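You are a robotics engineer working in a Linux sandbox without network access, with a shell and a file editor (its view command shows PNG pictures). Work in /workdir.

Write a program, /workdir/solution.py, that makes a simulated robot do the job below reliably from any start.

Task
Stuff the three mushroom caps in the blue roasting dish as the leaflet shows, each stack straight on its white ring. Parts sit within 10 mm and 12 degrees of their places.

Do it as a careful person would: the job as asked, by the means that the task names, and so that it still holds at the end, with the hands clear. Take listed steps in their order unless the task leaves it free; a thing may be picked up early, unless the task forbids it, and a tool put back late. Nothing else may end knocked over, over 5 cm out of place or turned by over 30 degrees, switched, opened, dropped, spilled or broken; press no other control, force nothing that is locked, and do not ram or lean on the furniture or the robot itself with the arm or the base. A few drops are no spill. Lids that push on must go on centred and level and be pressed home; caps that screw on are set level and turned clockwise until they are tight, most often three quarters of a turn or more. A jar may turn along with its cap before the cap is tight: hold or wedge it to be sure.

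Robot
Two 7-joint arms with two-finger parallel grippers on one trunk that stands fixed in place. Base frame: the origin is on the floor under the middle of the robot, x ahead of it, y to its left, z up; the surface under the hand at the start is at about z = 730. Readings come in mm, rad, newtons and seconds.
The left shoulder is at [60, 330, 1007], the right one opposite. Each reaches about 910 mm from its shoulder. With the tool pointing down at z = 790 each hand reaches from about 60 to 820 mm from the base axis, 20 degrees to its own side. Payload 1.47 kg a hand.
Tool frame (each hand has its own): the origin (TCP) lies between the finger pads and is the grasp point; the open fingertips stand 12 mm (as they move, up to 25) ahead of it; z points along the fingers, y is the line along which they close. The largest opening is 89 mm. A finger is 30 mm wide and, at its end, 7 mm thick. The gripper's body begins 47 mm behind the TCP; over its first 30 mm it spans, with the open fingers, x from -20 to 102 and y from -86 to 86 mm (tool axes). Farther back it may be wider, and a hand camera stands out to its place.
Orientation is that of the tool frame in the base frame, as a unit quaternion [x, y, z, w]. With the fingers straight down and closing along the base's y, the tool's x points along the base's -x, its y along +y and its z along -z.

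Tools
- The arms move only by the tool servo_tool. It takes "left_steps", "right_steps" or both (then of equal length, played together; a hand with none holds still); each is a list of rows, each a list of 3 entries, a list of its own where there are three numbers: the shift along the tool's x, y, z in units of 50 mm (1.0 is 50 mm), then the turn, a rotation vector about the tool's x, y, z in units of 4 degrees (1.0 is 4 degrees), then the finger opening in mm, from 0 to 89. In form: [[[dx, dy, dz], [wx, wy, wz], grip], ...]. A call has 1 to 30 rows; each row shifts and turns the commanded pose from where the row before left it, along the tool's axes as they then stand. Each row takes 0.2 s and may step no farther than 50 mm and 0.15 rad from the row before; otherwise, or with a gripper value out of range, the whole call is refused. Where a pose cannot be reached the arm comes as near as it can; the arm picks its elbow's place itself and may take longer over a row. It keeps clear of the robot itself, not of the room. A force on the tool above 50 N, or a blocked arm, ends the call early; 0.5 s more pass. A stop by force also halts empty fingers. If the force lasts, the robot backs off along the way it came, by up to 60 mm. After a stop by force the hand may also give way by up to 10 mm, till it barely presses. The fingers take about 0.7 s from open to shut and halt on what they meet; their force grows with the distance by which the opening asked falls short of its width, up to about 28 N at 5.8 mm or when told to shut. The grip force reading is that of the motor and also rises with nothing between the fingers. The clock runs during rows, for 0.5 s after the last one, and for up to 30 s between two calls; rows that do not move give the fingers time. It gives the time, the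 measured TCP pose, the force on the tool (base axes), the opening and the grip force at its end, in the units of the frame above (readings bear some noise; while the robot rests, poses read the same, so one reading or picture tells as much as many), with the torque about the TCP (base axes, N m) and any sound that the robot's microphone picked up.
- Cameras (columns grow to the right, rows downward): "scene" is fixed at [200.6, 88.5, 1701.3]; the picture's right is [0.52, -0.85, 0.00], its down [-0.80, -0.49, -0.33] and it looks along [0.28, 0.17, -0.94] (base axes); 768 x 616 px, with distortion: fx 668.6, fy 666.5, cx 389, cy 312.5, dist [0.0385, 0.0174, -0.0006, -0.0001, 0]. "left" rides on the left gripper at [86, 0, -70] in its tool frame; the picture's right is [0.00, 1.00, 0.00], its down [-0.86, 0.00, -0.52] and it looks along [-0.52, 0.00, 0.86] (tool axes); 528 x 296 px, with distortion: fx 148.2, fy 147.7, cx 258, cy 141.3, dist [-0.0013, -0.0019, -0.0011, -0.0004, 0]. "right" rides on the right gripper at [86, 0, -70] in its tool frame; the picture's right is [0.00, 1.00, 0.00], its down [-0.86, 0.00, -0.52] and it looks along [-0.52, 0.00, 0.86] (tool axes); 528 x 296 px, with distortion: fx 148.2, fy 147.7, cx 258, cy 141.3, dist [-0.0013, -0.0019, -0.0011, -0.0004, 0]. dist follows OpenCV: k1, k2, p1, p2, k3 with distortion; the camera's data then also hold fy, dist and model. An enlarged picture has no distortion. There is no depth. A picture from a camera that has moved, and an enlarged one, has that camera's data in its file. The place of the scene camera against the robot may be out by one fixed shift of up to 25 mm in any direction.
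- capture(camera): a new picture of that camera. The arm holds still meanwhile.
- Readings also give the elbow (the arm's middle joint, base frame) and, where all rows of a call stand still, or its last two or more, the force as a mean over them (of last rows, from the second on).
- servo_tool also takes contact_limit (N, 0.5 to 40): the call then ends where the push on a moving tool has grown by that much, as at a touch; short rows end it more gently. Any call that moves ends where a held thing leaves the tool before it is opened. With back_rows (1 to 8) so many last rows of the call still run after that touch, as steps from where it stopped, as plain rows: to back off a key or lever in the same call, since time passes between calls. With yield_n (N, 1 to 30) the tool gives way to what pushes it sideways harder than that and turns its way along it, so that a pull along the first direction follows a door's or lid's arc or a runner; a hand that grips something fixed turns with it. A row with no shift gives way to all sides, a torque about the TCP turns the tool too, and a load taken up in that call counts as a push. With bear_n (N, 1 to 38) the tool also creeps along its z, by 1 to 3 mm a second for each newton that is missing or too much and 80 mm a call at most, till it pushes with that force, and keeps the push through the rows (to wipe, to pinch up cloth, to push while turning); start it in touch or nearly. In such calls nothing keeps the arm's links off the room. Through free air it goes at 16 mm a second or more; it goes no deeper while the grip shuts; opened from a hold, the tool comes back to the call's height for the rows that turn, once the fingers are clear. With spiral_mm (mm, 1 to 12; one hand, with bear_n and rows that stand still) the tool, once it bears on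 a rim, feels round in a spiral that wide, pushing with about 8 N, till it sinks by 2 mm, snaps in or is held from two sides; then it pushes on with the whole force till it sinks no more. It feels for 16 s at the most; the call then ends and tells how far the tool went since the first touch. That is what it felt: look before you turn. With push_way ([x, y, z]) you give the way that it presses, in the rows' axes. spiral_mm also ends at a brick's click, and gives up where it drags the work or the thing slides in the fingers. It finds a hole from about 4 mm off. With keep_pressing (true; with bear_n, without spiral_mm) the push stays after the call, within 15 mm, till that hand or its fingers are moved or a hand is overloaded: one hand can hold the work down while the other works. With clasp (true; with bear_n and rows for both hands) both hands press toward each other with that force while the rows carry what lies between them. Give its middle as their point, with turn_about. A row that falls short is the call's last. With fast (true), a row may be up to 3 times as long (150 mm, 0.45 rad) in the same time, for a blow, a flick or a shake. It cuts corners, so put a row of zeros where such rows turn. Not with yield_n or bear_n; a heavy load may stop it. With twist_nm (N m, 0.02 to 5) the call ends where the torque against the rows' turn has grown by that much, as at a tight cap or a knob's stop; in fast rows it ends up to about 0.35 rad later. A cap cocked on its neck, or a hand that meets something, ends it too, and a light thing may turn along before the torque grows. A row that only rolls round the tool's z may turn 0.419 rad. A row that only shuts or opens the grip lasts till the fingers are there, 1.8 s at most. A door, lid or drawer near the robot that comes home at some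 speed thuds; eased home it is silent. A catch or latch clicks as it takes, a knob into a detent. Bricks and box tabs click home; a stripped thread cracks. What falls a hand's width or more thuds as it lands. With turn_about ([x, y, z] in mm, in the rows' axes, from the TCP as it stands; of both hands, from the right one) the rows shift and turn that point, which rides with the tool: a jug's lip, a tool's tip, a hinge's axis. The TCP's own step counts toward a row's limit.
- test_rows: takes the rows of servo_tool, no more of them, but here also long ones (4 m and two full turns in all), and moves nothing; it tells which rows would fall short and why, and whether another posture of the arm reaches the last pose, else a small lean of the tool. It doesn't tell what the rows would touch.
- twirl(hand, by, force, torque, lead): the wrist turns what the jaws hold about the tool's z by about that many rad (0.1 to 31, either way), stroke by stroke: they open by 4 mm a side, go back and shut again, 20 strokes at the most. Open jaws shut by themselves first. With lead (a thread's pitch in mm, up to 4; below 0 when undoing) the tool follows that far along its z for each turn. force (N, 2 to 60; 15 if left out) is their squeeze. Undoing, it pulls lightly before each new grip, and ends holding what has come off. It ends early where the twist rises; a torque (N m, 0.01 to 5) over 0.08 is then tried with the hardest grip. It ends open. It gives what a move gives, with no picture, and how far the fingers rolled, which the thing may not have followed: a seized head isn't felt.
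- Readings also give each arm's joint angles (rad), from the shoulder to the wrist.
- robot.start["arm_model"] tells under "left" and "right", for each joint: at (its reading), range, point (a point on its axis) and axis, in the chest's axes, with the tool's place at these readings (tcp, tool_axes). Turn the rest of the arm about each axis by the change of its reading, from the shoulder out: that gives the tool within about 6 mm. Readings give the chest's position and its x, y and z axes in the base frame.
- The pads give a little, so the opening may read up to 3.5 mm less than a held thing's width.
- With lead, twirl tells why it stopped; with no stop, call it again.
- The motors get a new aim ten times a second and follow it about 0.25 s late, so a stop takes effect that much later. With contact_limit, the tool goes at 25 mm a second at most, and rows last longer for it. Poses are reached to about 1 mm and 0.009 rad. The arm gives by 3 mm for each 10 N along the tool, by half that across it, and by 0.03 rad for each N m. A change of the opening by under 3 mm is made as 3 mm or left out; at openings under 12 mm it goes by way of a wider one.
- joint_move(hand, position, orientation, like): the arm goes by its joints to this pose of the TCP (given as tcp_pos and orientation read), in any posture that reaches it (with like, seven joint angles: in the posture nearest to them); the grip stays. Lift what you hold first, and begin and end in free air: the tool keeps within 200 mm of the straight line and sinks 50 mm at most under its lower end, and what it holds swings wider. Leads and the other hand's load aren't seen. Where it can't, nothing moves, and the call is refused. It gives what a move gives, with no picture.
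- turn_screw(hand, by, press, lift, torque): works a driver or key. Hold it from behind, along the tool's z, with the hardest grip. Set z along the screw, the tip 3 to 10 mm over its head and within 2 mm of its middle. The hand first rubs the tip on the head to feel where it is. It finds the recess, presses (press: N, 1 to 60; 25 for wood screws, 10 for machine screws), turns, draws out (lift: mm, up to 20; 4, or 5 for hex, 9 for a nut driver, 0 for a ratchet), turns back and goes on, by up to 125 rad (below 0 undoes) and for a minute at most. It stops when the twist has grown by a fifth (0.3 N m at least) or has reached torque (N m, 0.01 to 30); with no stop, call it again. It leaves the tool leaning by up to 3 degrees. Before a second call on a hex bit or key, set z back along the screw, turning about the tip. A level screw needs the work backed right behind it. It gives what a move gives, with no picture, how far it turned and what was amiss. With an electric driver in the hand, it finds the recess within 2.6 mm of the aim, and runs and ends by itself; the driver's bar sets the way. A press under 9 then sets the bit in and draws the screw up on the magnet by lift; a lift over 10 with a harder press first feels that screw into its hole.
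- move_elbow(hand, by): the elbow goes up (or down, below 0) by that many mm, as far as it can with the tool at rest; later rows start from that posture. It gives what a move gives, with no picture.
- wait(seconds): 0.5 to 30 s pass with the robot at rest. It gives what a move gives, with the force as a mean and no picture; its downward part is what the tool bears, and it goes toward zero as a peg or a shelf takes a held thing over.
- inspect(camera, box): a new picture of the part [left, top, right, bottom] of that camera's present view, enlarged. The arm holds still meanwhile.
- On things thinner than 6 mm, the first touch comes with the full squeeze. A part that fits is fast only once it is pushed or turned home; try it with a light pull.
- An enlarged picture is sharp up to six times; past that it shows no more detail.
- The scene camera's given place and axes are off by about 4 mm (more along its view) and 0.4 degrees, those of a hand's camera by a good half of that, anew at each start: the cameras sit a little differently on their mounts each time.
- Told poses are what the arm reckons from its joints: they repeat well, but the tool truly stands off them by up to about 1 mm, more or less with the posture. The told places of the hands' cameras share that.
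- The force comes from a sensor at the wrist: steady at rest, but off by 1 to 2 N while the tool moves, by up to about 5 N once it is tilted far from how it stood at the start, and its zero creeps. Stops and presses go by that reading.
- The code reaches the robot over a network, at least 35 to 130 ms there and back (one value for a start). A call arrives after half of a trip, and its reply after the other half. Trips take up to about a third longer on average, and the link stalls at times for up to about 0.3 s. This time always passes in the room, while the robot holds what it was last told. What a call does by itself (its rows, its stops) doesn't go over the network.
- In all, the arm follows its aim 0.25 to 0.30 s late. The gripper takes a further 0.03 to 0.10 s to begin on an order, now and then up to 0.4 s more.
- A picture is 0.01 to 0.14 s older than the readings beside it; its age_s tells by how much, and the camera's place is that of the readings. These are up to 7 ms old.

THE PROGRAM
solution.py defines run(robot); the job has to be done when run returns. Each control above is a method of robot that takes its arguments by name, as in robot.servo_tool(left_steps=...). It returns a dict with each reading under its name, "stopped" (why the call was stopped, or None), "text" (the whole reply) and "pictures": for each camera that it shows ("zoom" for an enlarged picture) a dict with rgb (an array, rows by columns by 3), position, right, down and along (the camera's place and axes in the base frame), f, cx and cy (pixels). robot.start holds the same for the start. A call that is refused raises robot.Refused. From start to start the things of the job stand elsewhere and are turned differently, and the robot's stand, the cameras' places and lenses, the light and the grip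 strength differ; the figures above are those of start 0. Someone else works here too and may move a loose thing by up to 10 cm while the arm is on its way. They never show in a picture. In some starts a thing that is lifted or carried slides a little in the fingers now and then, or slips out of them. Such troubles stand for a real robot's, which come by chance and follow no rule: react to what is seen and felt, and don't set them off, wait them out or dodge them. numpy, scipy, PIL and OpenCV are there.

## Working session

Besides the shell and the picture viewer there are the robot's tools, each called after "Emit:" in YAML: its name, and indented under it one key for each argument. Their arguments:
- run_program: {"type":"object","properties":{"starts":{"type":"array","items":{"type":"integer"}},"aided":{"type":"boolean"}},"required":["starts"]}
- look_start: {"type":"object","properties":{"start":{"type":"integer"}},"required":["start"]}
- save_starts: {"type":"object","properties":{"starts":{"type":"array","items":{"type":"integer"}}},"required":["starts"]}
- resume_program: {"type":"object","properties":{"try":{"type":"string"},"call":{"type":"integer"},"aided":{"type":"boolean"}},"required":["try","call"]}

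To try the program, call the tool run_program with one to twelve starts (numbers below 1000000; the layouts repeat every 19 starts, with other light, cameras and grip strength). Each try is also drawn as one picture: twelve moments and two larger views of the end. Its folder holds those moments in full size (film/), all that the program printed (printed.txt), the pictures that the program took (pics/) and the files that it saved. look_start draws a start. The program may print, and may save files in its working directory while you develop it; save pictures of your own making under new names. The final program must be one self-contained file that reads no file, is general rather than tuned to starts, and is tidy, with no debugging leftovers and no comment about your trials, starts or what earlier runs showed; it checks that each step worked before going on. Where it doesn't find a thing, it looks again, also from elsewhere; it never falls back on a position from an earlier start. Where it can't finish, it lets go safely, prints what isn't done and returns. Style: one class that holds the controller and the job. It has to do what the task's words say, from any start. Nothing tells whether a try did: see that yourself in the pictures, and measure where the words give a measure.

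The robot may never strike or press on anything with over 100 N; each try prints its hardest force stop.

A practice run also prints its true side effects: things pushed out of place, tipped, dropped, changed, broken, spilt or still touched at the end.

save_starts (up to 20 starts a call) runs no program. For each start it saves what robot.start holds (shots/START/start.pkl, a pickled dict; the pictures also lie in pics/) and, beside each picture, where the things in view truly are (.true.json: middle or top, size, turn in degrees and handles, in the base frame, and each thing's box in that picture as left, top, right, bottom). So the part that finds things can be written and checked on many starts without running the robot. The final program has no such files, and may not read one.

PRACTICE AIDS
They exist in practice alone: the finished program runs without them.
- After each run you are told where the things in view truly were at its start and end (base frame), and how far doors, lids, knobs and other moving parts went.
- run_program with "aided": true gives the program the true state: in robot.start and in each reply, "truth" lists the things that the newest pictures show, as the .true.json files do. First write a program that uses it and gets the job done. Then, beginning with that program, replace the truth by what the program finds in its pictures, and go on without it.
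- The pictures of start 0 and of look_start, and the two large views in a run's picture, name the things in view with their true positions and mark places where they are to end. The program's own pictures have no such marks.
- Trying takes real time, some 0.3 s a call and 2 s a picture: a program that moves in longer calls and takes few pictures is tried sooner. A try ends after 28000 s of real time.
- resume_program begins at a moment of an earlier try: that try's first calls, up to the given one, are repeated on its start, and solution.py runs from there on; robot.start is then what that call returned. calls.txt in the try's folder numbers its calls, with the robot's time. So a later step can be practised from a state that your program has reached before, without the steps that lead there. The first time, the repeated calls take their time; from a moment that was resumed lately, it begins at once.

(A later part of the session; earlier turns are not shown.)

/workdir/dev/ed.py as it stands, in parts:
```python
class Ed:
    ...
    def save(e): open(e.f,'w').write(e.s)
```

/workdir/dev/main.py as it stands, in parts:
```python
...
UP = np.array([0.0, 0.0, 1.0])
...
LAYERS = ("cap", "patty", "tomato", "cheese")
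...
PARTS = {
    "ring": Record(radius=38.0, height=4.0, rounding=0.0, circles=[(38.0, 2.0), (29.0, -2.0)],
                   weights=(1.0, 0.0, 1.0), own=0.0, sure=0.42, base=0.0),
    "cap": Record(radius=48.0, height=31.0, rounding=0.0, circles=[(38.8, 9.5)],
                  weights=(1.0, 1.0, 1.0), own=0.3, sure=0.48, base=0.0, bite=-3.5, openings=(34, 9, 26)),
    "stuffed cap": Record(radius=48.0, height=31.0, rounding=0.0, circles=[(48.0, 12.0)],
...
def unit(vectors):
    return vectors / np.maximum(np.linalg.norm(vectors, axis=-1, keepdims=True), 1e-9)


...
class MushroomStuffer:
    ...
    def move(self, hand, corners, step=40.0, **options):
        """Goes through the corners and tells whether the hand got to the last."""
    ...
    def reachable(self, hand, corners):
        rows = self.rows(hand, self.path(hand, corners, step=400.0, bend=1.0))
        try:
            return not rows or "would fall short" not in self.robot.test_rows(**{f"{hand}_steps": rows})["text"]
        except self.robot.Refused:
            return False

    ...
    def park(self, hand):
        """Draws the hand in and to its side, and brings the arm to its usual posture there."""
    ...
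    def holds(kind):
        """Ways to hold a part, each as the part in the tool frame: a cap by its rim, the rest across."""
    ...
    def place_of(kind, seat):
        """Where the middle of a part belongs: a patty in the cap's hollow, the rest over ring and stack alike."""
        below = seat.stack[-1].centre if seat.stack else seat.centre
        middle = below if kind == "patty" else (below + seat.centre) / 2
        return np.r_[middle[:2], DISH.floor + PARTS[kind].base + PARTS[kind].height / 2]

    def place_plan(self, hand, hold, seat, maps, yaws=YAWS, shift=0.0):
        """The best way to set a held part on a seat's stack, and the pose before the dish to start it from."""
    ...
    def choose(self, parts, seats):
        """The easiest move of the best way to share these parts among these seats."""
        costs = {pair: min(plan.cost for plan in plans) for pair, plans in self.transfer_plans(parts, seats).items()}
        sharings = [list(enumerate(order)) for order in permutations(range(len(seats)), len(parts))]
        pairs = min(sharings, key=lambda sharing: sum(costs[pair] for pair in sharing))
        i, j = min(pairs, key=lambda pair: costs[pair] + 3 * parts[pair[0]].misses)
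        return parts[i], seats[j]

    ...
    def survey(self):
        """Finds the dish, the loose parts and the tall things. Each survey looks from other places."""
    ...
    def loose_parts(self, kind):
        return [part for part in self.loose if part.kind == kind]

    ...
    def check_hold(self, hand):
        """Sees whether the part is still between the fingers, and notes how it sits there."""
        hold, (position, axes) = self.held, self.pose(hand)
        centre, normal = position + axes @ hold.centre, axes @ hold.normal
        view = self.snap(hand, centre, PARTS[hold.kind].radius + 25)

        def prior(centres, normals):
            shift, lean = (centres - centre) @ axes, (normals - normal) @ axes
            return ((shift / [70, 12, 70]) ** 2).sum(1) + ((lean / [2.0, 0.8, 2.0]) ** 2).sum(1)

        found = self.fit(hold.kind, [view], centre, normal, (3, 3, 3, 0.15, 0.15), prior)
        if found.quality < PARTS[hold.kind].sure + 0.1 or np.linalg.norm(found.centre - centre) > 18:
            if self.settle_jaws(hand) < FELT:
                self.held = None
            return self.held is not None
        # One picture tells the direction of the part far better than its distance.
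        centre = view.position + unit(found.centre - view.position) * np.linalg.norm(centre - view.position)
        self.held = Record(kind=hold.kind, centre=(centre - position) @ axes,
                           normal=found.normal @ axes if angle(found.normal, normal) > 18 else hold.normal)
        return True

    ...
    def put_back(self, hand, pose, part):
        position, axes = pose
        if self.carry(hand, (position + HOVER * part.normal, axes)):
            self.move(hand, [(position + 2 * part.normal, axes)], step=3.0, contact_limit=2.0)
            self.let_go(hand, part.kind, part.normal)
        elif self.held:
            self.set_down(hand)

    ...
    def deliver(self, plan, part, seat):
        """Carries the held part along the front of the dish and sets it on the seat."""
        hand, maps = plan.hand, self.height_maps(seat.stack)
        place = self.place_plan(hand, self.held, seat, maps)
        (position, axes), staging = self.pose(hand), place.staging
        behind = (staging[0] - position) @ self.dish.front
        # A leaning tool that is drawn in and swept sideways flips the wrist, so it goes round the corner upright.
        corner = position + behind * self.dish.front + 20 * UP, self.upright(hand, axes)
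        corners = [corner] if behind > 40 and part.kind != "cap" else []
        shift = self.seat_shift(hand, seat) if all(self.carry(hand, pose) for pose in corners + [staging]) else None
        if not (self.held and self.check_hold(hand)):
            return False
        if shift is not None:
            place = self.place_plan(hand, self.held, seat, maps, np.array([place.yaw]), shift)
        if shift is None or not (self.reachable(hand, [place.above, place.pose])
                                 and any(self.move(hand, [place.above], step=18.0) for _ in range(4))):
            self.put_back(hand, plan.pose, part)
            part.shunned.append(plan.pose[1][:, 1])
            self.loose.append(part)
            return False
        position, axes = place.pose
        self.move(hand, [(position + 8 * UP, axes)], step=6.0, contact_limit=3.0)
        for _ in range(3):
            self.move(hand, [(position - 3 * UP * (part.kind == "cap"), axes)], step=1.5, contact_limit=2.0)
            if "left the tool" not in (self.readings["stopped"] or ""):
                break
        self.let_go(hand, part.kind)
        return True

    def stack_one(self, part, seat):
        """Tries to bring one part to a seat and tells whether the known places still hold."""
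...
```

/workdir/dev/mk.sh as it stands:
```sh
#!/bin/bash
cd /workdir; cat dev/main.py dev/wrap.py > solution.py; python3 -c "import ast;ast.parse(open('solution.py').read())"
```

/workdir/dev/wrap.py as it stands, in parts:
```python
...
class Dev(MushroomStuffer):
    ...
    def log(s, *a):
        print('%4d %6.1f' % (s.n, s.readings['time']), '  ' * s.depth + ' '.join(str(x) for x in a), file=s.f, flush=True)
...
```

```bash
cd /workdir; ls runs/033_start268/pics | sed -n 60,140p | grep png | tr '\n' ' '; echo; grep -n "" runs/033_start268/calls.txt | sed -n 195,245p | cut -c1-200; sed -n 178,222p runs/033_start268/moves.txt | cut -c1-220
```

```text
111_zoom.png 130_zoom.png 133_zoom.png 136_zoom.png 139_zoom.png 143_zoom.png 146_zoom.png 150_zoom.png 161_zoom.png 168_right.png 169_zoom.png 191_zoom.png 194_zoom.png 197_zoom.png 201_zoom.png 204_zoom.png 207_zoom.png 211_zoom.png 229_zoom.png 236_left.png 237_zoom.png 255_zoom.png 258_zoom.png 261_zoom.png 267_scene.png 269_right.png 271_right.png 273_right.png 275_right.png 282_left.png 284_left.png 286_left.png 288_left.png 290_left.png 292_left.png 296_zoom.png 299_zoom.png 302_zoom.png 306_zoom.png 316_zoom.png 319_left.png 
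195:195 223.2 s wait
196:196 224.3 s wait
197:197 225.4 s wait
198:198 227.5 s servo_tool
199:199 227.6 s inspect
200:200 228.8 s wait
201:201 229.9 s wait
202:202 231.0 s wait
203:203 232.1 s wait
204:204 232.2 s test_rows
205:205 234.1 s servo_tool
206:206 234.2 s capture
207:207 234.4 s inspect
208:208 235.7 s wait
209:209 236.8 s wait
210:210 237.9 s wait
211:211 239.0 s wait
212:212 239.1 s test_rows
213:213 241.1 s servo_tool
214:214 243.4 s servo_tool
215:215 244.6 s servo_tool
216:216 245.7 s servo_tool
217:217 246.8 s wait
218:218 248.2 s servo_tool
219:219 249.2 s servo_tool
220:220 250.6 s servo_tool
221:221 250.7 s test_rows
222:222 251.9 s servo_tool
223:223 252.0 s inspect
224:224 252.2 s test_rows
225:225 253.4 s servo_tool
226:226 253.5 s inspect
227:227 253.6 s test_rows
228:228 254.9 s servo_tool
229:229 255.0 s inspect
230:230 255.8 s test_rows
231:231 258.6 s servo_tool
232:232 261.8 s servo_tool
233:233 263.6 s joint_move
234:234 263.7 s capture
235:235 268.1 s servo_tool
236:236 268.2 s capture
237:237 269.0 s servo_tool
238:238 269.1 s capture
239:239 271.4 s servo_tool
240:240 271.5 s capture
241:241 273.1 s servo_tool
242:242 273.2 s capture
243:243 273.9 s test_rows
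244:244 274.9 s servo_tool
245:245 278.2 s servo_tool
178 202.3 servo_tool left 3 [397.4 191.2 829.6] yaw 180 lean 0 F [-0.1, 0.0, 0.0] w 89 88.3 0.0 elb [82.0, 326.1, 1304.1] J [ 0.5 -0.1 -0.2  2.6 -0.   0.7  0.4]  []
179 202.3 inspect left 0 [397.4 191.2 829.6] yaw 180 lean 0 F [-0.1, 0.0, 0.0] w 89 88.3 0.0 elb [82.0, 326.1, 1304.1] J [ 0.5 -0.1 -0.2  2.6 -0.   0.7  0.4]  []
test every row is in reach
181 206.3 servo_tool left 3 [420.5  62.  816.1] yaw 180 lean 0 F [-0.3, 0.3, -0.3] w 89 88.3 0.0 elb [141.1, 268.1, 1286.9] J [ 0.7  0.2 -0.   2.3  0.   0.7  0.6]  []
182 208.3 servo_tool left 1 [420.4  60.8 816.7] yaw 180 lean 0 F [-0.5, 0.5, -0.4] w 34 33.6 0.0 elb [142.0, 267.9, 1287.1] J [ 0.7  0.2 -0.   2.3  0.   0.7  0.6]  []
183 208.3 inspect left 0 [420.4  60.8 816.7] yaw 180 lean 0 F [-0.5, 0.5, -0.4] w 34 33.6 0.0 elb [142.0, 267.9, 1287.1] J [ 0.7  0.2 -0.   2.3  0.   0.7  0.6]  []
184 209.6 servo_tool left 2 [420.4  61.4 794.6] yaw 180 lean 0 F [0.0, 0.1, -0.1] w 34 33.6 0.0 elb [150.9, 256.0, 1281.1] J [ 0.7  0.2 -0.1  2.3  0.   0.6  0.6]  []
185 212.5 servo_tool left 10 [420.1  61.4 776. ] yaw 180 lean 0 F [-0.2, 0.4, 0.9] w 34 33.6 0.1 elb [159.9, 248.0, 1275.1] J [ 0.7  0.3 -0.1  2.3  0.   0.6  0.6] stopped in row 10 (left hand): the force on the tool chan
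186 213.3 servo_tool left 1 [420.7  60.5 778.8] yaw 180 lean 0 F [-0.4, 0.1, 0.4] w 34 33.6 0.1 elb [159.1, 249.1, 1276.2] J [ 0.7  0.3 -0.1  2.3  0.   0.6  0.6]  []
187 214.6 servo_tool left 1 [420.9  60.4 778. ] yaw 180 lean 0 F [-0.2, 0.4, 1.0] w 9 9.2 0.3 elb [159.8, 248.9, 1275.0] J [ 0.7  0.3 -0.1  2.3  0.   0.6  0.6]  []
188 215.7 wait left 0 [420.9  60.4 777.9] yaw 180 lean 0 F [0.0, 0.5, 1.1] w 9 9.2 0.2 elb [159.8, 248.9, 1275.0] J [ 0.7  0.3 -0.1  2.3  0.   0.6  0.6]  []
189 216.8 wait left 0 [420.9  60.4 777.9] yaw 180 lean 0 F [-0.3, 0.4, 0.7] w 9 9.2 0.2 elb [159.8, 248.9, 1275.0] J [ 0.7  0.3 -0.1  2.3  0.   0.6  0.6]  []
190 217.9 wait left 0 [420.9  60.4 777.9] yaw 180 lean 0 F [-0.2, 0.4, 0.9] w 9 9.2 0.0 elb [159.8, 248.9, 1275.0] J [ 0.7  0.3 -0.1  2.3  0.   0.6  0.6]  []
191 218.9 wait left 0 [420.9  60.4 777.9] yaw 180 lean 0 F [-0.1, 0.4, 1.0] w 9 9.2 0.2 elb [159.8, 248.9, 1275.0] J [ 0.7  0.3 -0.1  2.3  0.   0.6  0.6]  []
192 220.0 servo_tool left 1 [420.8  60.4 777.8] yaw 180 lean 0 F [-0.3, 0.4, 0.3] w 34 34.0 0.0 elb [159.8, 248.9, 1275.0] J [ 0.7  0.3 -0.1  2.3  0.   0.6  0.6]  []
193 221.0 servo_tool left 1 [420.8  60.4 777.9] yaw 180 lean 0 F [-0.6, 0.6, 0.9] w 8 10.3 4.9 elb [159.8, 248.9, 1275.0] J [ 0.7  0.3 -0.1  2.3  0.   0.6  0.6]  []
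194 222.1 wait left 0 [420.8  60.4 777.9] yaw 180 lean 0 F [-0.3, 0.4, 0.6] w 8 10.0 4.2 elb [159.8, 248.9, 1275.0] J [ 0.7  0.3 -0.1  2.3  0.   0.6  0.6]  []
195 223.2 wait left 0 [420.8  60.4 777.9] yaw 180 lean 0 F [-0.4, 0.5, 0.5] w 8 10.0 4.5 elb [159.8, 248.9, 1275.0] J [ 0.7  0.3 -0.1  2.3  0.   0.6  0.6]  []
196 224.3 wait left 0 [420.8  60.4 777.9] yaw 180 lean 0 F [-0.5, 0.3, 0.5] w 8 10.0 4.4 elb [159.8, 248.9, 1275.0] J [ 0.7  0.3 -0.1  2.3  0.   0.6  0.6]  []
197 225.4 wait left 0 [420.8  60.4 777.9] yaw 180 lean 0 F [-0.3, 0.4, 0.6] w 8 10.0 4.3 elb [159.8, 248.9, 1275.0] J [ 0.7  0.3 -0.1  2.3  0.   0.6  0.6]  []
198 227.5 servo_tool left 7 [419.8  61.3 816.9] yaw 180 lean 0 F [-0.4, 0.3, -0.5] w 8 10.0 4.4 elb [140.2, 267.0, 1286.9] J [ 0.7  0.2 -0.1  2.3  0.   0.7  0.6]  []
199 227.5 inspect left 0 [419.8  61.3 816.9] yaw 180 lean 0 F [-0.4, 0.3, -0.5] w 8 10.0 4.4 elb [140.2, 267.0, 1286.9] J [ 0.7  0.2 -0.1  2.3  0.   0.7  0.6]  []
200 228.8 wait left 0 [419.7  61.4 816.4] yaw 180 lean 0 F [-0.4, -0.2, -0.8] w 8 10.0 3.5 elb [140.1, 265.9, 1287.0] J [ 0.7  0.2 -0.1  2.3  0.   0.7  0.6]  []
201 229.9 wait left 0 [419.7  61.4 816.5] yaw 180 lean 0 F [-0.5, -0.1, -0.7] w 8 10.0 4.4 elb [140.1, 265.9, 1287.0] J [ 0.7  0.2 -0.1  2.3  0.   0.7  0.6]  []
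202 231.0 wait left 0 [419.7  61.4 816.5] yaw 180 lean 0 F [-0.3, 0.0, -0.8] w 8 10.0 3.6 elb [140.1, 265.9, 1287.0] J [ 0.7  0.2 -0.1  2.3  0.   0.7  0.6]  []
203 232.1 wait left 0 [419.7  61.4 816.5] yaw 180 lean 0 F [-0.3, 0.0, -0.8] w 8 10.0 3.7 elb [140.1, 265.9, 1287.0] J [ 0.7  0.2 -0.1  2.3  0.   0.7  0.6]  []
test every row is in reach
205 234.1 servo_tool left 6 [438.5 100.  827.6] yaw 140 lean 0 F [-0.3, 0.1, -0.5] w 8 10.0 3.9 elb [135.9, 282.1, 1291.0] J [ 0.6  0.1 -0.   2.3  0.   0.7 -0.2]  []
206 234.1 capture left 0 [438.5 100.  827.6] yaw 140 lean 0 F [-0.3, 0.1, -0.5] w 8 10.0 3.9 elb [135.9, 282.1, 1291.0] J [ 0.6  0.1 -0.   2.3  0.   0.7 -0.2]  []
207 234.1 inspect left 0 [438.5 100.  827.6] yaw 140 lean 0 F [-0.3, 0.1, -0.5] w 8 10.0 3.9 elb [135.9, 282.1, 1291.0] J [ 0.6  0.1 -0.   2.3  0.   0.7 -0.2]  []
208 235.7 wait left 0 [438.6  99.9 827.6] yaw 140 lean 0 F [-0.3, 0.1, -0.6] w 8 10.0 4.2 elb [135.9, 282.1, 1291.0] J [ 0.6  0.1 -0.   2.3  0.   0.7 -0.2]  []
209 236.8 wait left 0 [438.6  99.9 827.6] yaw 140 lean 0 F [-0.3, 0.1, -0.6] w 8 10.0 4.4 elb [135.9, 282.1, 1291.0] J [ 0.6  0.1 -0.   2.3  0.   0.7 -0.2]  []
210 237.9 wait left 0 [438.6  99.9 827.6] yaw 140 lean 0 F [-0.3, 0.1, -0.6] w 8 10.0 4.0 elb [135.9, 282.1, 1291.0] J [ 0.6  0.1 -0.   2.3  0.   0.7 -0.2]  []
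211 239.0 wait left 0 [438.6  99.9 827.6] yaw 140 lean 0 F [-0.4, 0.2, -0.6] w 8 10.0 3.7 elb [135.9, 282.1, 1291.0] J [ 0.6  0.1 -0.   2.3  0.   0.7 -0.2]  []
test every row is in reach
213 241.1 servo_tool left 7 [548.8 104.1 826.1] yaw 140 lean 0 F [-0.8, 0.2, -0.6] w 8 10.0 4.1 elb [204.8, 256.0, 1256.0] J [ 0.5  0.4 -0.1  1.9  0.   0.8 -0.3]  []
214 243.4 servo_tool left 7 [548.6 104.4 794.9] yaw 140 lean 0 F [-1.0, 0.0, -0.3] w 8 9.2 16.0 elb [218.0, 249.9, 1245.9] J [ 0.5  0.5 -0.1  2.   0.   0.7 -0.3] stopped in row 7 (left hand): the force on the tool change
215 244.6 servo_tool left 12 [549.2 104.2 794. ] yaw 140 lean 0 F [-0.3, 0.1, 0.1] w 8 9.2 14.0 elb [219.1, 250.0, 1246.0] J [ 0.5  0.5 -0.1  2.   0.   0.7 -0.3] stopped in row 3 (left hand): the force on the tool change
216 245.7 servo_tool left 1 [549.1 104.1 794. ] yaw 140 lean 0 F [-0.7, -0.1, 0.0] w 26 26.4 0.0 elb [219.1, 250.0, 1246.0] J [ 0.5  0.5 -0.1  2.   0.   0.7 -0.3]  []
217 246.8 wait left 0 [549.1 104.2 794. ] yaw 140 lean 0 F [-0.6, -0.1, 0.1] w 26 26.4 0.1 elb [219.1, 250.0, 1246.0] J [ 0.5  0.5 -0.1  2.   0.   0.7 -0.3]  []
218 248.2 servo_tool left 4 [549.  104.3 808.4] yaw 140 lean 0 F [-0.4, 0.3, 0.2] w 26 26.4 0.1 elb [212.9, 253.1, 1251.0] J [ 0.5  0.4 -0.1  2.   0.   0.8 -0.3]  []
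219 249.2 servo_tool left 2 [548.6 104.2 836.1] yaw 140 lean 0 F [-0.4, 0.1, -0.3] w 26 26.4 0.0 elb [201.9, 259.0, 1259.0] J [ 0.5  0.4 -0.1  1.9  0.   0.8 -0.3]  []
220 250.6 servo_tool left 1 [548.7 104.1 836.2] yaw 140 lean 0 F [-0.3, 0.2, -0.3] w 89 88.8 0.0 elb [201.9, 259.0, 1259.0] J [ 0.5  0.4 -0.1  1.9  0.   0.8 -0.3]  []
test every row is in reach
222 251.9 servo_tool left 3 [487.7 108.6 838.1] yaw 120 lean 0 F [-0.4, 0.1, -0.3] w 89 88.8 0.0 elb [162.2, 278.1, 1281.9] J [ 0.5  0.2  0.   2.2 -0.   0.7 -0.6]  []
```

```bash
cd /workdir; python3 - <<'E'
from PIL import Image
ims=[Image.open(f'runs/033_start268/pics/{n}.png').convert('RGB') for n in ('204_zoom','207_zoom','211_zoom','229_zoom','236_left','237_zoom')]
W=Image.new('RGB',(3*528,2*296))
for i,m in enumerate(ims):
    m.thumbnail((528,296)); W.paste(m,((i%3)*528,(i//3)*296))
W.save('/tmp/m268.png')
E
```

```text
(no output)
```

View /tmp/m268.png

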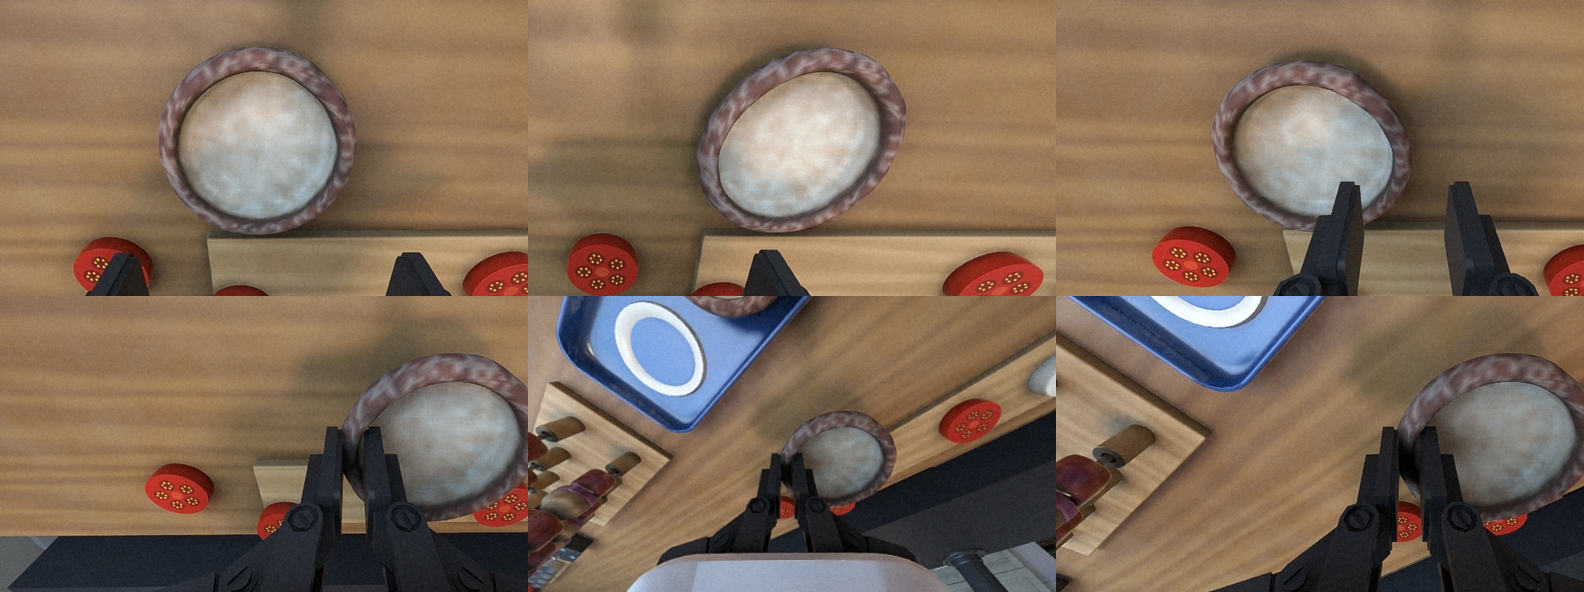

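```bash
cd /workdir; for s in 022_start165:93 024_start203:355 027_start146:189 022_start154:233 031_start255:129 021_start138:136 033_start282:93 024_start133:223 025_start204:183 025_start143:135; do r=${s%:*}; n=${s#*:}; echo "== $r"; grep -B6 -A3 -E "^ *$n .*check_hold" runs/$r/log.txt | cut -c1-190; done
```

```text
== 022_start165
  81   88.0     fit pick cap 1 q 0.75 [476.6 192.9 746. ] tilt 0 from guess [0.  0.2 0. ] err [-0.4 -1.1  1. ] tt 0 
  88   96.8     jaws 9 11.5 force 9.30
  90   98.8     fit check_hold cap 1 q 0.63 [475.7 194.6 787.7] tilt 5 from guess [-1.3  1.7 -0.7] err [-0.3  1.6 -0.3] tt 1 
  90   98.8   < pick ('left', 'cost 1.3', array([  0. , -43.5,  28.6]), array([-0., -0., -1.]), 'yaw 100') cpu 0.4 
  90   98.8   > deliver 
  92  100.9     STOP left stopped in row 7 (left hand): the held thing left the tool; the commanded pose is now the measured one [487.4  48.9 825.8]
  93  100.9     fit check_hold cap 1 q 0.30 [527.7  68.6 797.6] tilt 6 from guess [ 10.6 -10.1   0.2] err [58.7 37.6 52.6] tt 0 
  97  105.2     jaws 9 7.8 force 0.05
  97  105.2   < deliver False cpu 0.2 
  97  105.2 < stack_one False cpu 2.7 
== 024_start203
 345  392.0     jaws 8 10.4 force 12.07
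 347  394.1     fit check_hold cap 1 q 0.24 [472.9 -88.8 786.9] tilt 11 from guess [ 5.9 -1.8 -0.7] err [-23.1 -81.8   0.9] tt 1 
 351  398.9     jaws 8 10.4 force 11.57
 351  398.9   < pick ('right', 'cost 2.7', array([  0. , -43.5,  28.6]), array([-0., -0., -1.]), 'yaw -20') cpu 0.3 
 351  398.9   > deliver 
 354  405.6     fit seat_shift ring 1 q 0.59 [625.  -55.8 737. ] tilt 0 from guess [ 0.1 -1.5  0. ] err [ 0.2 -2.2  0. ] tt 0 
 355  405.6     fit check_hold cap 1 q 0.30 [518.3 -44.3 807.6] tilt 2 from guess [ 2.7 -2.3  8.1] err [68.3 52.7 10.6] tt 1 
 359  410.7     jaws 8 10.4 force 11.38
 362  415.2     STOP right stopped in row 7 (right hand): the force on the tool changed by as much as was asked; the commanded pose now l [591.4 -83.5 796.8]
 363  416.5     STOP right stopped in row 3 (right hand): the force on the tool changed by as much as was asked; the commanded pose now l [591.7 -83.1 795.7]
== 027_start146
 177  205.4     fit pick cap 1 q 0.68 [470.2  32.1 745.4] tilt 0 from guess [-0.8 -2.2  0. ] err [ 0.2 -0.9  0.4] tt 0 
 184  215.2     jaws 9 11.6 force 5.47
 186  217.2     fit check_hold cap 1 q 0.68 [470.9  35.3 782.1] tilt 1 from guess [-0.2  2.1 -5. ] err [ 1.9  2.3 -4.9] tt 0 
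 186  217.2   < pick ('left', 'cost 3.2', array([  0. , -43.5,  28.6]), array([-0., -0., -1.]), 'yaw 90') cpu 0.4 
 186  217.2   > deliver 
 188  219.5     STOP left stopped in row 6 (left hand): the held thing left the tool; the commanded pose is now the measured one [500.4 137.3 828.9]
 189  219.5     fit check_hold cap 1 q 0.25 [535.5 160.4 801.2] tilt 9 from guess [ 2.6 -3.   2.5] err [45.5 57.4 56.2] tt 0 
 193  224.1     jaws 9 9.2 force 0.05
 193  224.1   < deliver False cpu 0.2 
 193  224.1 < stack_one False cpu 2.4 
== 022_start154
 221  245.4     fit pick cap 1 q 0.67 [420.1 -18.5 746. ] tilt 0 from guess [-0.2  0.5 -0. ] err [ 0.1 -1.5  1. ] tt 0 
 228  254.5     jaws 9 10.9 force 6.45
 230  256.4     fit check_hold cap 1 q 0.62 [420.6 -14.9 780.3] tilt 2 from guess [-0.2  4.1 -7.4] err [-1.4  2.1 -4.7] tt 1 
 230  256.4   < pick ('left', 'cost 0.6', array([ 0. , 43.5, 28.6]), array([-0., -0., -1.]), 'yaw 100') cpu 0.3 
 230  256.4   > deliver 
 232  259.3     STOP left stopped in row 11 (left hand): the held thing left the tool; the commanded pose is now the measured one [471.9 -36.5 827.8]
 233  259.3     fit check_hold cap 1 q 0.49 [480.6 -78.6 808.6] tilt 15 from guess [10.4 -1.3 11.2] err [ 18.6 -13.6  56.6] tt 19 
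 237  263.6     jaws 9 8.0 force 0.05
 237  263.6   < deliver False cpu 0.2 
 237  263.6 < stack_one False cpu 2.5 
== 031_start255
 117  117.7     fit pick cap 1 q 0.73 [520.2 -33.9 746.5] tilt 0 from guess [0.2 0.1 0. ] err [ 0.2 -1.9  1.5] tt 0 
 124  127.1     jaws 9 10.8 force 11.17
 126  129.2     fit check_hold cap 1 q 0.66 [519.2 -28.9 781.3] tilt 4 from guess [-0.7  4.6 -7.4] err [-2.8  4.1 -5.7] tt 1 
 126  129.2   < pick ('left', 'cost 5.8', array([ 0. , 43.5, 28.6]), array([-0., -0., -1.]), 'yaw 100') cpu 0.3 
 126  129.2   > deliver 
 128  131.5     STOP left stopped in row 8 (left hand): the held thing left the tool; the commanded pose is now the measured one [596.7 124.3 823.6]
 129  131.5     fit check_hold cap 1 q 0.40 [560.6 105.5 789.5] tilt 7 from guess [ 0.3 -0.4 -3.9] err [-13.4  -0.5  20.5] tt 5 
 133  136.0     jaws 9 9.2 force 0.00
 133  136.0   < deliver False cpu 0.2 
 133  136.0 < stack_one False cpu 2.3 
== 021_start138
 124  139.3     fit pick cap 1 q 0.74 [383.7 203.6 745.8] tilt 0 from guess [-0.3 -0.1  0. ] err [0.7 0.6 0.8] tt 0 
 131  149.3     jaws 9 11.5 force 9.45
 133  151.3     fit check_hold cap 1 q 0.66 [380.6 201.6 781.7] tilt 1 from guess [-3.3 -2.3 -5.6] err [-3.4 -0.4 -4.3] tt 0 
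 133  151.3   < pick ('left', 'cost 0.0', array([  0. , -43.5,  28.6]), array([-0., -0., -1.]), 'yaw 200') cpu 0.4 
 133  151.3   > deliver 
 135  153.0     STOP left stopped in row 4 (left hand): the held thing left the tool; the commanded pose is now the measured one [411.3  93.8 822.5]
 136  153.0     fit check_hold cap 1 q 0.37 [418.  137.  793.9] tilt 2 from guess [13.7  3.1  1.1] err [ 25.  -37.   48.9] tt 0 
 140  157.7     jaws 9 7.8 force 0.05
 140  157.7   < deliver False cpu 0.1 
 140  157.7 < stack_one False cpu 2.0 
== 033_start282
  81  101.2     fit pick cap 1 q 0.71 [435.9 202.9 746.7] tilt 0 from guess [-0.4  0.1 -0. ] err [-1.1  0.9  1.7] tt 0 
  88  110.3     jaws 9 11.1 force 9.60
  90  112.5     fit check_hold cap 1 q 0.61 [436.7 205.7 786.2] tilt 4 from guess [ 0.6  3.6 -2.9] err [ 2.7  3.7 -1.8] tt 0 
  90  112.5   < pick ('left', 'cost 0.3', array([  0. , -43.5,  28.6]), array([-0., -0., -1.]), 'yaw 70') cpu 0.4 
  90  112.5   > deliver 
  92  114.5     STOP left stopped in row 5 (left hand): the held thing left the tool; the commanded pose is now the measured one [395.  217.  907.3]
  93  114.5     fit check_hold cap 1 q 0.34 [436.  205.8 874.5] tilt 3 from guess [ 1.3  2.2 -4.5] err [  3.    7.8 129.5] tt 0 
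  97  118.9     jaws 9 8.1 force 0.05
  97  118.9   < deliver False cpu 0.2 
  97  118.9 < stack_one False cpu 2.4 
== 024_start133
 209  219.9     fit locate cap 3 q 0.70 [654.2 316.9 752.8] tilt 5 from guess [-1.4 -0.4  0.3] err [-0.8 -1.1  0.8] tt 5 
 209  219.9     tilt 5 true 5 
 209  219.9     > pick 
 213  225.4       fit pick cap 1 q 0.72 [654.3 316.8 752.7] tilt 5 from guess [ 0.1 -0.1  0. ] err [-0.7 -1.2  0.7] tt 5 
 220  234.8       jaws 9 10.7 force 9.67
 221  236.3       STOP left stopped in row 6 (left hand): the held thing left the tool; the commanded pose is now the measured one [610.1 295.7 809.9]
 223  238.2       fit check_hold cap 1 q 0.34 [653.1 312.5 781.1] tilt 25 from guess [  2.9  -5.1 -13.1] err [ 8.1 -2.5 30.1] tt 1 
 227  242.8       jaws 9 9.2 force 0.12
 227  242.8     < pick None cpu 0.3 
 227  242.8   < stack_one True cpu 2.0 
== 025_start204
 156  163.6 > stack_one cap [515.  -99.  741.7] -> [691.  -42.3 737.2]
 169  176.4   fit locate cap 3 q 0.73 [517.2 -95.5 746.7] tilt 1 from guess [2.2 3.5 5.1] err [-1.8  1.5  1.7] tt 0 
 169  176.4   > pick 
 173  180.1     fit pick cap 1 q 0.74 [517.3 -95.8 746.6] tilt 0 from guess [-0.  -0.2  0. ] err [-1.7  1.2  1.6] tt 0 
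 180  189.2     jaws 9 10.5 force 10.98
 181  191.0     STOP right stopped in row 7 (right hand): the held thing left the tool; the commanded pose is now the measured one [ 559.9 -103.3  817.1]
 183  191.8     fit check_hold cap 1 q 0.30 [518.9 -84.1 786. ] tilt 3 from guess [ 1.9 11.5 -2.6] err [-6.1 12.9 41. ] tt 0 
 187  196.2     jaws 9 9.9 force 0.03
 187  196.2   < pick None cpu 0.3 
 187  196.2 < stack_one True cpu 1.6 
== 025_start143
 112  119.5 > stack_one cap [524.   36.  741.7] -> [665.7  70.4 737.3]
 121  124.3   fit locate cap 3 q 0.70 [528.8  38.1 746.4] tilt 1 from guess [4.8 2.1 4.7] err [ 1.8 -1.9  1.4] tt 0 
 121  124.3   > pick 
 125  128.1     fit pick cap 1 q 0.68 [528.4  38.3 746.2] tilt 0 from guess [-0.2  0.   0. ] err [ 1.4 -1.7  1.2] tt 0 
 132  137.3     jaws 9 11.2 force 10.00
 133  139.1     STOP left stopped in row 6 (left hand): the held thing left the tool; the commanded pose is now the measured one [490.8  16.  809.5]
 135  140.1     fit check_hold cap 1 q 0.28 [531.9  32.6 795.3] tilt 4 from guess [ 3.6 -5.5  6.7] err [11.9 -0.4 50.3] tt 0 
 139  144.5     jaws 9 8.4 force 0.03
 139  144.5   < pick None cpu 0.3 
 139  144.5 < stack_one True cpu 1.8 
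```

```bash
cd /workdir/dev; cp main.py main_033.py; python3 - <<'E'
s=open('main.py').read()
def rep(a,b):
    global s
    assert s.count(a)==1,a
    s=s.replace(a,b)
rep('''        """Sees whether the part is still between the fingers, and notes how it sits there."""''',
'''        """Sees whether the part sits in the fingers as meant, and notes just how, or that they are empty."""''')
rep('''            return self.held is not None
''','''            return self.held is not None and found.quality > 0.7 * PARTS[hold.kind].sure
''')
rep('''        if not (self.held and self.check_hold(hand)):
            return False
        if shift is not None:
            place = self.place_plan(hand, self.held, seat, maps, np.array([place.yaw]), shift)
        if shift is None or not (self.reachable(hand, [place.above, place.pose])
                                 and any(self.move(hand, [place.above], step=18.0) for _ in range(4))):
''','''        ready = self.held and self.check_hold(hand) and shift is not None
        if not self.held:
            return False
        if ready:
            place = self.place_plan(hand, self.held, seat, maps, np.array([place.yaw]), shift)
        if not (ready and self.reachable(hand, [place.above, place.pose])
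                and any(self.move(hand, [place.above], step=18.0) for _ in range(4))):
''')
open('main.py','w').write(s)
E
diff main_033.py main.py; awk 'length>120' main.py | wc -l; bash mk.sh; python3 -m py_compile ../solution.py
```

```text
849c849
<         """Sees whether the part is still between the fingers, and notes how it sits there."""
---
>         """Sees whether the part sits in the fingers as meant, and notes just how, or that they are empty."""
862c862
<             return self.held is not None
---
>             return self.held is not None and found.quality > 0.7 * PARTS[hold.kind].sure
984c984,985
<         if not (self.held and self.check_hold(hand)):
---
>         ready = self.held and self.check_hold(hand) and shift is not None
>         if not self.held:
986c987
<         if shift is not None:
---
>         if ready:
988,989c989,990
<         if shift is None or not (self.reachable(hand, [place.above, place.pose])
<                                  and any(self.move(hand, [place.above], step=18.0) for _ in range(4))):
---
>         if not (ready and self.reachable(hand, [place.above, place.pose])
>                 and any(self.move(hand, [place.above], step=18.0) for _ in range(4))):
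0
```

Emit:
run_program:
  starts: [268,203]
  aided: true

```text
start 268: the program ran to its end; ended at 768 s after 685 calls; force stops 0; side effects: none; picture: runs/034_start268/film.png
truly, at the start (base frame, mm): roasting dish middle [579.0, 31.0, 741.0], turned -88.0 degrees; mushroom cap middle [420.0, 105.0, 745.0], turned 90.0 degrees; lamb patty middle [414.0, -299.0, 745.0], turned 27.0 degrees; tomato slice middle [324.0, 208.0, 736.0], turned 90.0 degrees; goat cheese round middle [317.0, -145.0, 748.0], turned 90.0 degrees; mushroom cap middle [420.0, -17.0, 745.0], turned 140.0 degrees; lamb patty middle [529.0, -281.0, 747.0], turned -142.0 degrees; tomato slice middle [287.0, 120.0, 746.0], turned -73.0 degrees; goat cheese round middle [317.0, -211.0, 748.0], turned 90.0 degrees; mushroom cap middle [420.0, -139.0, 745.0], turned -170.0 degrees; lamb patty middle [705.0, -274.0, 739.0], turned -156.0 degrees; tomato slice middle [317.0, -66.0, 746.0], turned 140.0 degrees; goat cheese round middle [317.0, -277.0, 748.0], turned 90.0 degrees; lamb skewer middle [544.0, 287.0, 829.0], turned 90.0 degrees; lamb skewer middle [608.0, 288.0, 829.0], turned 137.0 degrees; lamb skewer middle [539.0, 351.0, 829.0], turned -176.0 degrees
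truly, at the end (base frame, mm): roasting dish middle [579.0, 31.0, 741.0], turned -88.0 degrees; mushroom cap middle [577.0, 136.0, 750.0], turned 150.0 degrees; lamb patty middle [585.0, -77.0, 759.0], turned -63.0 degrees; tomato slice middle [578.0, 139.0, 774.0], turned 30.0 degrees; goat cheese round middle [579.0, 139.0, 788.0], turned 100.0 degrees; mushroom cap middle [584.0, -77.0, 751.0], turned -140.0 degrees; lamb patty middle [577.0, 138.0, 758.0], turned -173.0 degrees; tomato slice middle [582.0, 31.0, 774.0], turned -43.0 degrees; goat cheese round middle [583.0, -76.0, 788.0], turned 70.0 degrees; mushroom cap middle [581.0, 30.0, 750.0], turned -172.0 degrees; lamb patty middle [583.0, 30.0, 758.0], turned 85.0 degrees; tomato slice middle [585.0, -75.0, 774.0], turned 49.0 degrees; goat cheese round middle [580.0, 31.0, 788.0], turned 69.0 degrees; mixing wheel middle [342.0, -575.0, 754.0], turned 90.0 degrees; spout cap middle [342.0, -490.0, 748.0], turned 90.0 degrees; drying board middle [387.0, -530.0, 739.0], turned -90.0 degrees

start 203: the program ran to its end; ended at 830 s after 690 calls; force stops 0; side effects: none; picture: runs/034_start203/film.png
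truly, at the start (base frame, mm): roasting dish middle [634.0, 51.0, 741.0], turned -95.0 degrees; mushroom cap middle [477.0, 194.0, 745.0], turned 83.0 degrees; lamb patty middle [467.0, -193.0, 747.0], turned 90.0 degrees; tomato slice middle [361.0, 195.0, 745.0], turned 58.0 degrees; goat cheese round middle [318.0, -104.0, 744.0], turned 74.0 degrees; mushroom cap middle [470.0, 33.0, 745.0], turned 140.0 degrees; lamb patty middle [607.0, -186.0, 747.0], turned 63.0 degrees; tomato slice middle [344.0, 108.0, 746.0], turned -166.0 degrees; goat cheese round middle [391.0, -214.0, 748.0], turned 20.0 degrees; mushroom cap middle [470.0, -89.0, 745.0], turned -170.0 degrees; lamb patty middle [786.0, -218.0, 739.0], turned -76.0 degrees; tomato slice middle [341.0, 19.0, 746.0], turned 103.0 degrees; goat cheese round middle [319.0, -240.0, 744.0], turned -148.0 degrees; lamb skewer middle [594.0, 337.0, 829.0], turned 90.0 degrees; patty board middle [550.0, -193.0, 734.0], turned -90.0 degrees; lamb skewer middle [658.0, 338.0, 829.0], turned 137.0 degrees
truly, at the end (base frame, mm): roasting dish middle [634.0, 51.0, 741.0], turned -95.0 degrees; mushroom cap middle [636.0, 52.0, 751.0], turned 152.0 degrees; lamb patty middle [644.0, 158.0, 758.0], turned -159.0 degrees; tomato slice middle [644.0, 158.0, 774.0], turned 121.0 degrees; goat cheese round middle [641.0, 156.0, 788.0], turned 53.0 degrees; mushroom cap middle [644.0, 158.0, 750.0], turned 180.0 degrees; lamb patty middle [625.0, -53.0, 759.0], turned -26.0 degrees; tomato slice middle [634.0, 51.0, 774.0], turned -146.0 degrees; goat cheese round middle [623.0, -52.0, 788.0], turned -31.0 degrees; mushroom cap middle [624.0, -52.0, 751.0], turned 130.0 degrees; lamb patty middle [636.0,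 52.0, 759.0], turned -45.0 degrees; tomato slice middle [624.0, -52.0, 774.0], turned -18.0 degrees; goat cheese round middle [635.0, 51.0, 788.0], turned -22.0 degrees; mixing wheel middle [392.0, -525.0, 754.0], turned 90.0 degrees; spout cap middle [392.0, -440.0, 748.0], turned 90.0 degrees; drying board middle [437.0, -480.0, 739.0], turned -90.0 degrees
```

```bash
cd /workdir; for r in 034_start268 034_start203; do echo == $r; grep -E "check_hold cap|put_back|survey|push_cap|slide|jaws [789] |stack_one cap" runs/$r/log.txt | cut -c1-170; cat runs/$r/printed.txt; done
```

```text
== 034_start268
   0    0.0 > survey 
  68   82.2 < survey True cpu 10.6 [('tomato', [316.0, -66.0, 746.0], 1.0), ('tomato', [286.0, 118.0, 746.0], 0.99), ('cheese', [318.0, -210.0, 747.0], 0.93), ('cheese', 
  68   82.2 > stack_one cap [416.  -20.  741.7] -> [584.3 -74.9 737.1]
  88  104.3     jaws 9 11.5 force 9.22
  90  106.3     fit check_hold cap 1 q 0.66 [419.9 -11.7 781.5] tilt 2 from guess [-0.9  4.7 -6.4] err [-1.1  4.3 -6.5] tt 1 
  94  109.5     fit check_hold cap 1 q 0.67 [470.9 -78.1 796.2] tilt 2 from guess [-3.3  0.6 -1.3] err [-2.1  2.9 -2.8] tt 1 
 115  136.5 > stack_one cap [ 416.  -142.   741.7] -> [580.8  31.3 737. ]
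 135  156.9     jaws 9 11.5 force 9.03
 137  159.1     fit check_hold cap 1 q 0.56 [ 421.1 -139.9  783.8] tilt 6 from guess [ 0.  -0.4 -5.3] err [-0.9  0.1 -5.2] tt 1 
 141  163.7     jaws 9 11.5 force 9.28
 145  166.1     fit check_hold cap 1 q 0.55 [470.6  27.  792.4] tilt 5 from guess [-0.5 -1.1 -5.9] err [-1.4 -0.  -5.6] tt 1 
 149  171.0     jaws 9 11.5 force 9.18
 167  190.1 > stack_one cap [416.  102.  741.7] -> [576.5 137.1 737.3]
 191  221.6     jaws 9 11.5 force 9.65
 193  223.8     fit check_hold cap 1 q 0.60 [420.7 109.2 787.3] tilt 6 from guess [ 0.8  4.4 -1.8] err [ 1.7  4.2 -2.7] tt 0 
 197  226.6     fit check_hold cap 1 q 0.56 [474.1 126.3 801.8] tilt 11 from guess [ 6.9 -6.   4.4] err [ 6.1 -5.7  4.8] tt 0 
 201  231.5     jaws 9 11.5 force 9.25
== 034_start203
   0    0.0 > survey 
  68   81.7 < survey True cpu 10.3 [('tomato', [338.0, 18.0, 746.0], 0.99), ('tomato', [342.0, 106.0, 746.0], 0.99), ('cheese', [390.0, -212.0, 747.0], 0.93), ('tomato', 
  68   81.7 > stack_one cap [474.  190.  741.7] -> [634.1  50.6 737. ]
  88  106.1     jaws 9 11.2 force 7.75
  90  108.4     fit check_hold cap 1 q 0.60 [476.6 195.  786.2] tilt 3 from guess [-0.2  2.3 -1.4] err [ 1.6  2.  -1.8] tt 0 
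  94  111.5     fit check_hold cap 1 q 0.63 [522.1  58.7 795.9] tilt 3 from guess [-2.4  0.3 -4. ] err [-2.9  1.7 -4.1] tt 1 
 112  132.1 > stack_one cap [466.  -92.  741.7] -> [624.6 -53.8 736.1]
 136  162.4     jaws 9 11.2 force 9.45
 138  164.5     fit check_hold cap 1 q 0.70 [470.6 -93.1 782. ] tilt 4 from guess [ 1.1 -4.7 -6. ] err [-0.4 -4.1 -5. ] tt 1 
 142  167.5     fit check_hold cap 1 q 0.59 [514.3 -47.7 797.3] tilt 3 from guess [-1.3 -1.9 -1.4] err [ 0.3 -2.7 -1.7] tt 1 
 160  187.3 > stack_one cap [466.   30.  741.7] -> [642.8 155.9 736.9]
 184  218.8     jaws 9 11.2 force 7.75
 186  220.9     fit check_hold cap 1 q 0.67 [468.8  35.8 782. ] tilt 2 from guess [-0.2  2.9 -5.2] err [ 0.8  2.8 -5. ] tt 1 
 190  223.3     fit check_hold cap 1 q 0.61 [532.2 164.5 796.5] tilt 2 from guess [-0.9  0.7 -1.7] err [-0.8  0.5 -2.5] tt 0 
```

```bash
cd /workdir/dev; cat exp_cap.py; tail -3 ../runs/033_start268/log.txt
```

```text
def run(robot):
    spy = Spy(robot); spy.start = dict(robot.start); P = {}
    for h in SIDES: r = robot.capture(camera=h); P[h] = r['pictures'][h]; spy.start.update(r)
    spy.start['pictures'] = P; spy.start['arm_model'] = {'left': {'at': [1.32837, -0.54978, -1.065, 2.25689, -0.50841, 1.21841, -2.61817], 'range': [[-3.05433, 3.05433], [-2.02458, 2.05949], [-3.05433, 3.05433], [-0.05236, 3.15905], [-3.05433, 3.05433], [-1.65806, 3.10669], [-3.05433, 3.05433]], 'point': [[60.0, 330.0, 0.0], [60.0, 330.0, 0.0], [23.2, 478.6, 249.8], [73.0, 468.6, 263.1], [390.6, 328.9, 208.8], [390.6, 328.9, 208.8], [456.5, 290.9, 111.8]], 'axis': [[0.0, 0.0, -1.0], [0.9708, 0.2401, 0.0], [0.1254, -0.5073, -0.8526], [0.2914, 0.8403, -0.4571], [-0.8132, 0.4692, 0.3443], [0.4997, 0.8662, -0.0001], [-0.0008, 0.0005, 1.0]], 'slides': [False, False, False, False, False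, False, False], 'tcp': [456.6, 290.8, -38.0], 'tool_axes': [[-1.0, -0.0002, -0.0008], [-0.0002, 1.0, -0.0005], [0.0008, -0.0005, -1.0]]}, 'right': {'at': [0.46304, -0.0843, 0.06597, 1.90276, 0.00593, 1.32209, -2.61433], 'range': [[-3.05433, 3.05433], [-2.02458, 2.05949], [-3.05433, 3.05433], [-0.05236, 3.15905], [-3.05433, 3.05433], [-1.65806, 3.10669], [-3.05433, 3.05433]], 'point': [[60.0, -330.0, 0.0], [60.0, -330.0, 0.0], [37.9, -341.0, 292.0], [83.1, -314.6, 296.4], [386.2, -137.5, 287.5], [386.2, -137.5, 287.5], [452.0, -99.2, 190.5]], 'axis': [[0.0, 0.0, 1.0], [-0.4467, 0.8947, 0.0], [-0.0753, -0.0376, 0.9965], [-0.5045, 0.8634, -0.0055], [0.8377, 0.4879, -0.2454], [-0.5032, 0.8642, 0.0003], [0.0006, 0.0006, -1.0]], 'slides': [False, False, False, False, False, False, False], 'tcp': [452.0, -99.1, 40.7], 'tool_axes': [[-1.0, 0.0, -0.0006], [0.0, 1.0, 0.0006], [0.0006, 0.0006, -1.0]]}}
    s = Dev(spy); spy.job = s; s.hand = 'left'; s.level = 1; s.opening['left'] = 61
    s.mount_errors = {'left': np.array([ 2.8,  2.2, -0.8]), 'right': np.array([-2.8,  1.3, -3.7])}
    for seat, c, n in zip(s.seats, ([634.3, 104.7, 737.], [639.3, 210.5, 737], [644.3, 316.4, 737]), (1, 2, 2)):
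        seat.centre = np.array(c); seat.known = True
        for kind in LAYERS[:n]: seat.stack.append(Record(kind=kind, centre=s.place_of(kind, seat), normal=UP))
    s.dish = Record(centre=np.array([638, 213, 752.]), along=unit(np.array([.05, 1, 0])), front=unit(np.array([-1, .05, 0])))
    try:
        seat = s.seats[0]
        s.read_seat(seat)
        for _ in range(3):
            if seat.astray: s.mend(seat)
        s.park(s.hand)
    except Exception: s.log(traceback.format_exc())
 813  915.6   fit read_seat cheese 3 q 0.92 [577.5 140.1 789.4] tilt 3 from guess [1.  2.6 1.4] err [-0.5  0.1  1.4] tt 0 
 813  915.6 < read_seat True cpu 0.7 
 817  923.3 END {'left': array([0.2, 0.2, 0.2]), 'right': array([ 4.3,  0.2, -0.8])}
```

```bash
cd /workdir/dev; head -5 exp_cap.py > exp_rim.py; cat >> exp_rim.py <<'E'
    s = Dev(spy); spy.job = s; s.hand = 'left'; s.level = 0; s.opening['left'] = 8
    s.mount_errors = {'left': np.array([0.2, 0.2, 0.2]), 'right': np.array([4.3, 0.2, -0.8])}
    for seat, c, n in zip(s.seats, ([583.9, -75.1, 737.], [579.9, 31.5, 737], [576.2, 136.9, 737]), (1, 1, 0)):
        seat.centre = np.array(c); seat.known = True
        for kind in LAYERS[:n]: seat.stack.append(Record(kind=kind, centre=s.place_of(kind, seat), normal=UP))
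    s.dish = Record(centre=np.array([579, 31, 752.]), along=unit(np.array([-.035, 1, 0])), front=unit(np.array([-1, -.035, 0])))
    try:
        part = Record(kind='cap', centre=np.array([420.2, 104.3, 746.1]), normal=UP, shunned=[], misses=0)
        pose = s.pose('left'); s.held = s.holds('cap')[0]
        ok = s.move('left', [(pose[0] + 39 * UP, pose[1])], step=6.0) and s.check_hold('left')
        s.log('HOLD', ok, s.held is not None)
        s.loose.append(part)
        if s.held: s.put_back('left', pose, part)
        part.misses += 1
        s.log('again', s.stack_one(part, s.seats[2]))
        s.survey()
        s.stack_one(*s.choose(s.loose_parts('cap')[:1], [s.seats[2]]))
        s.park(s.hand)
    except Exception: s.log(traceback.format_exc())
E
cat main.py wrap.py exp_rim.py > ../solution.py; python3 -m py_compile ../solution.py
```

```text
(no output)
```

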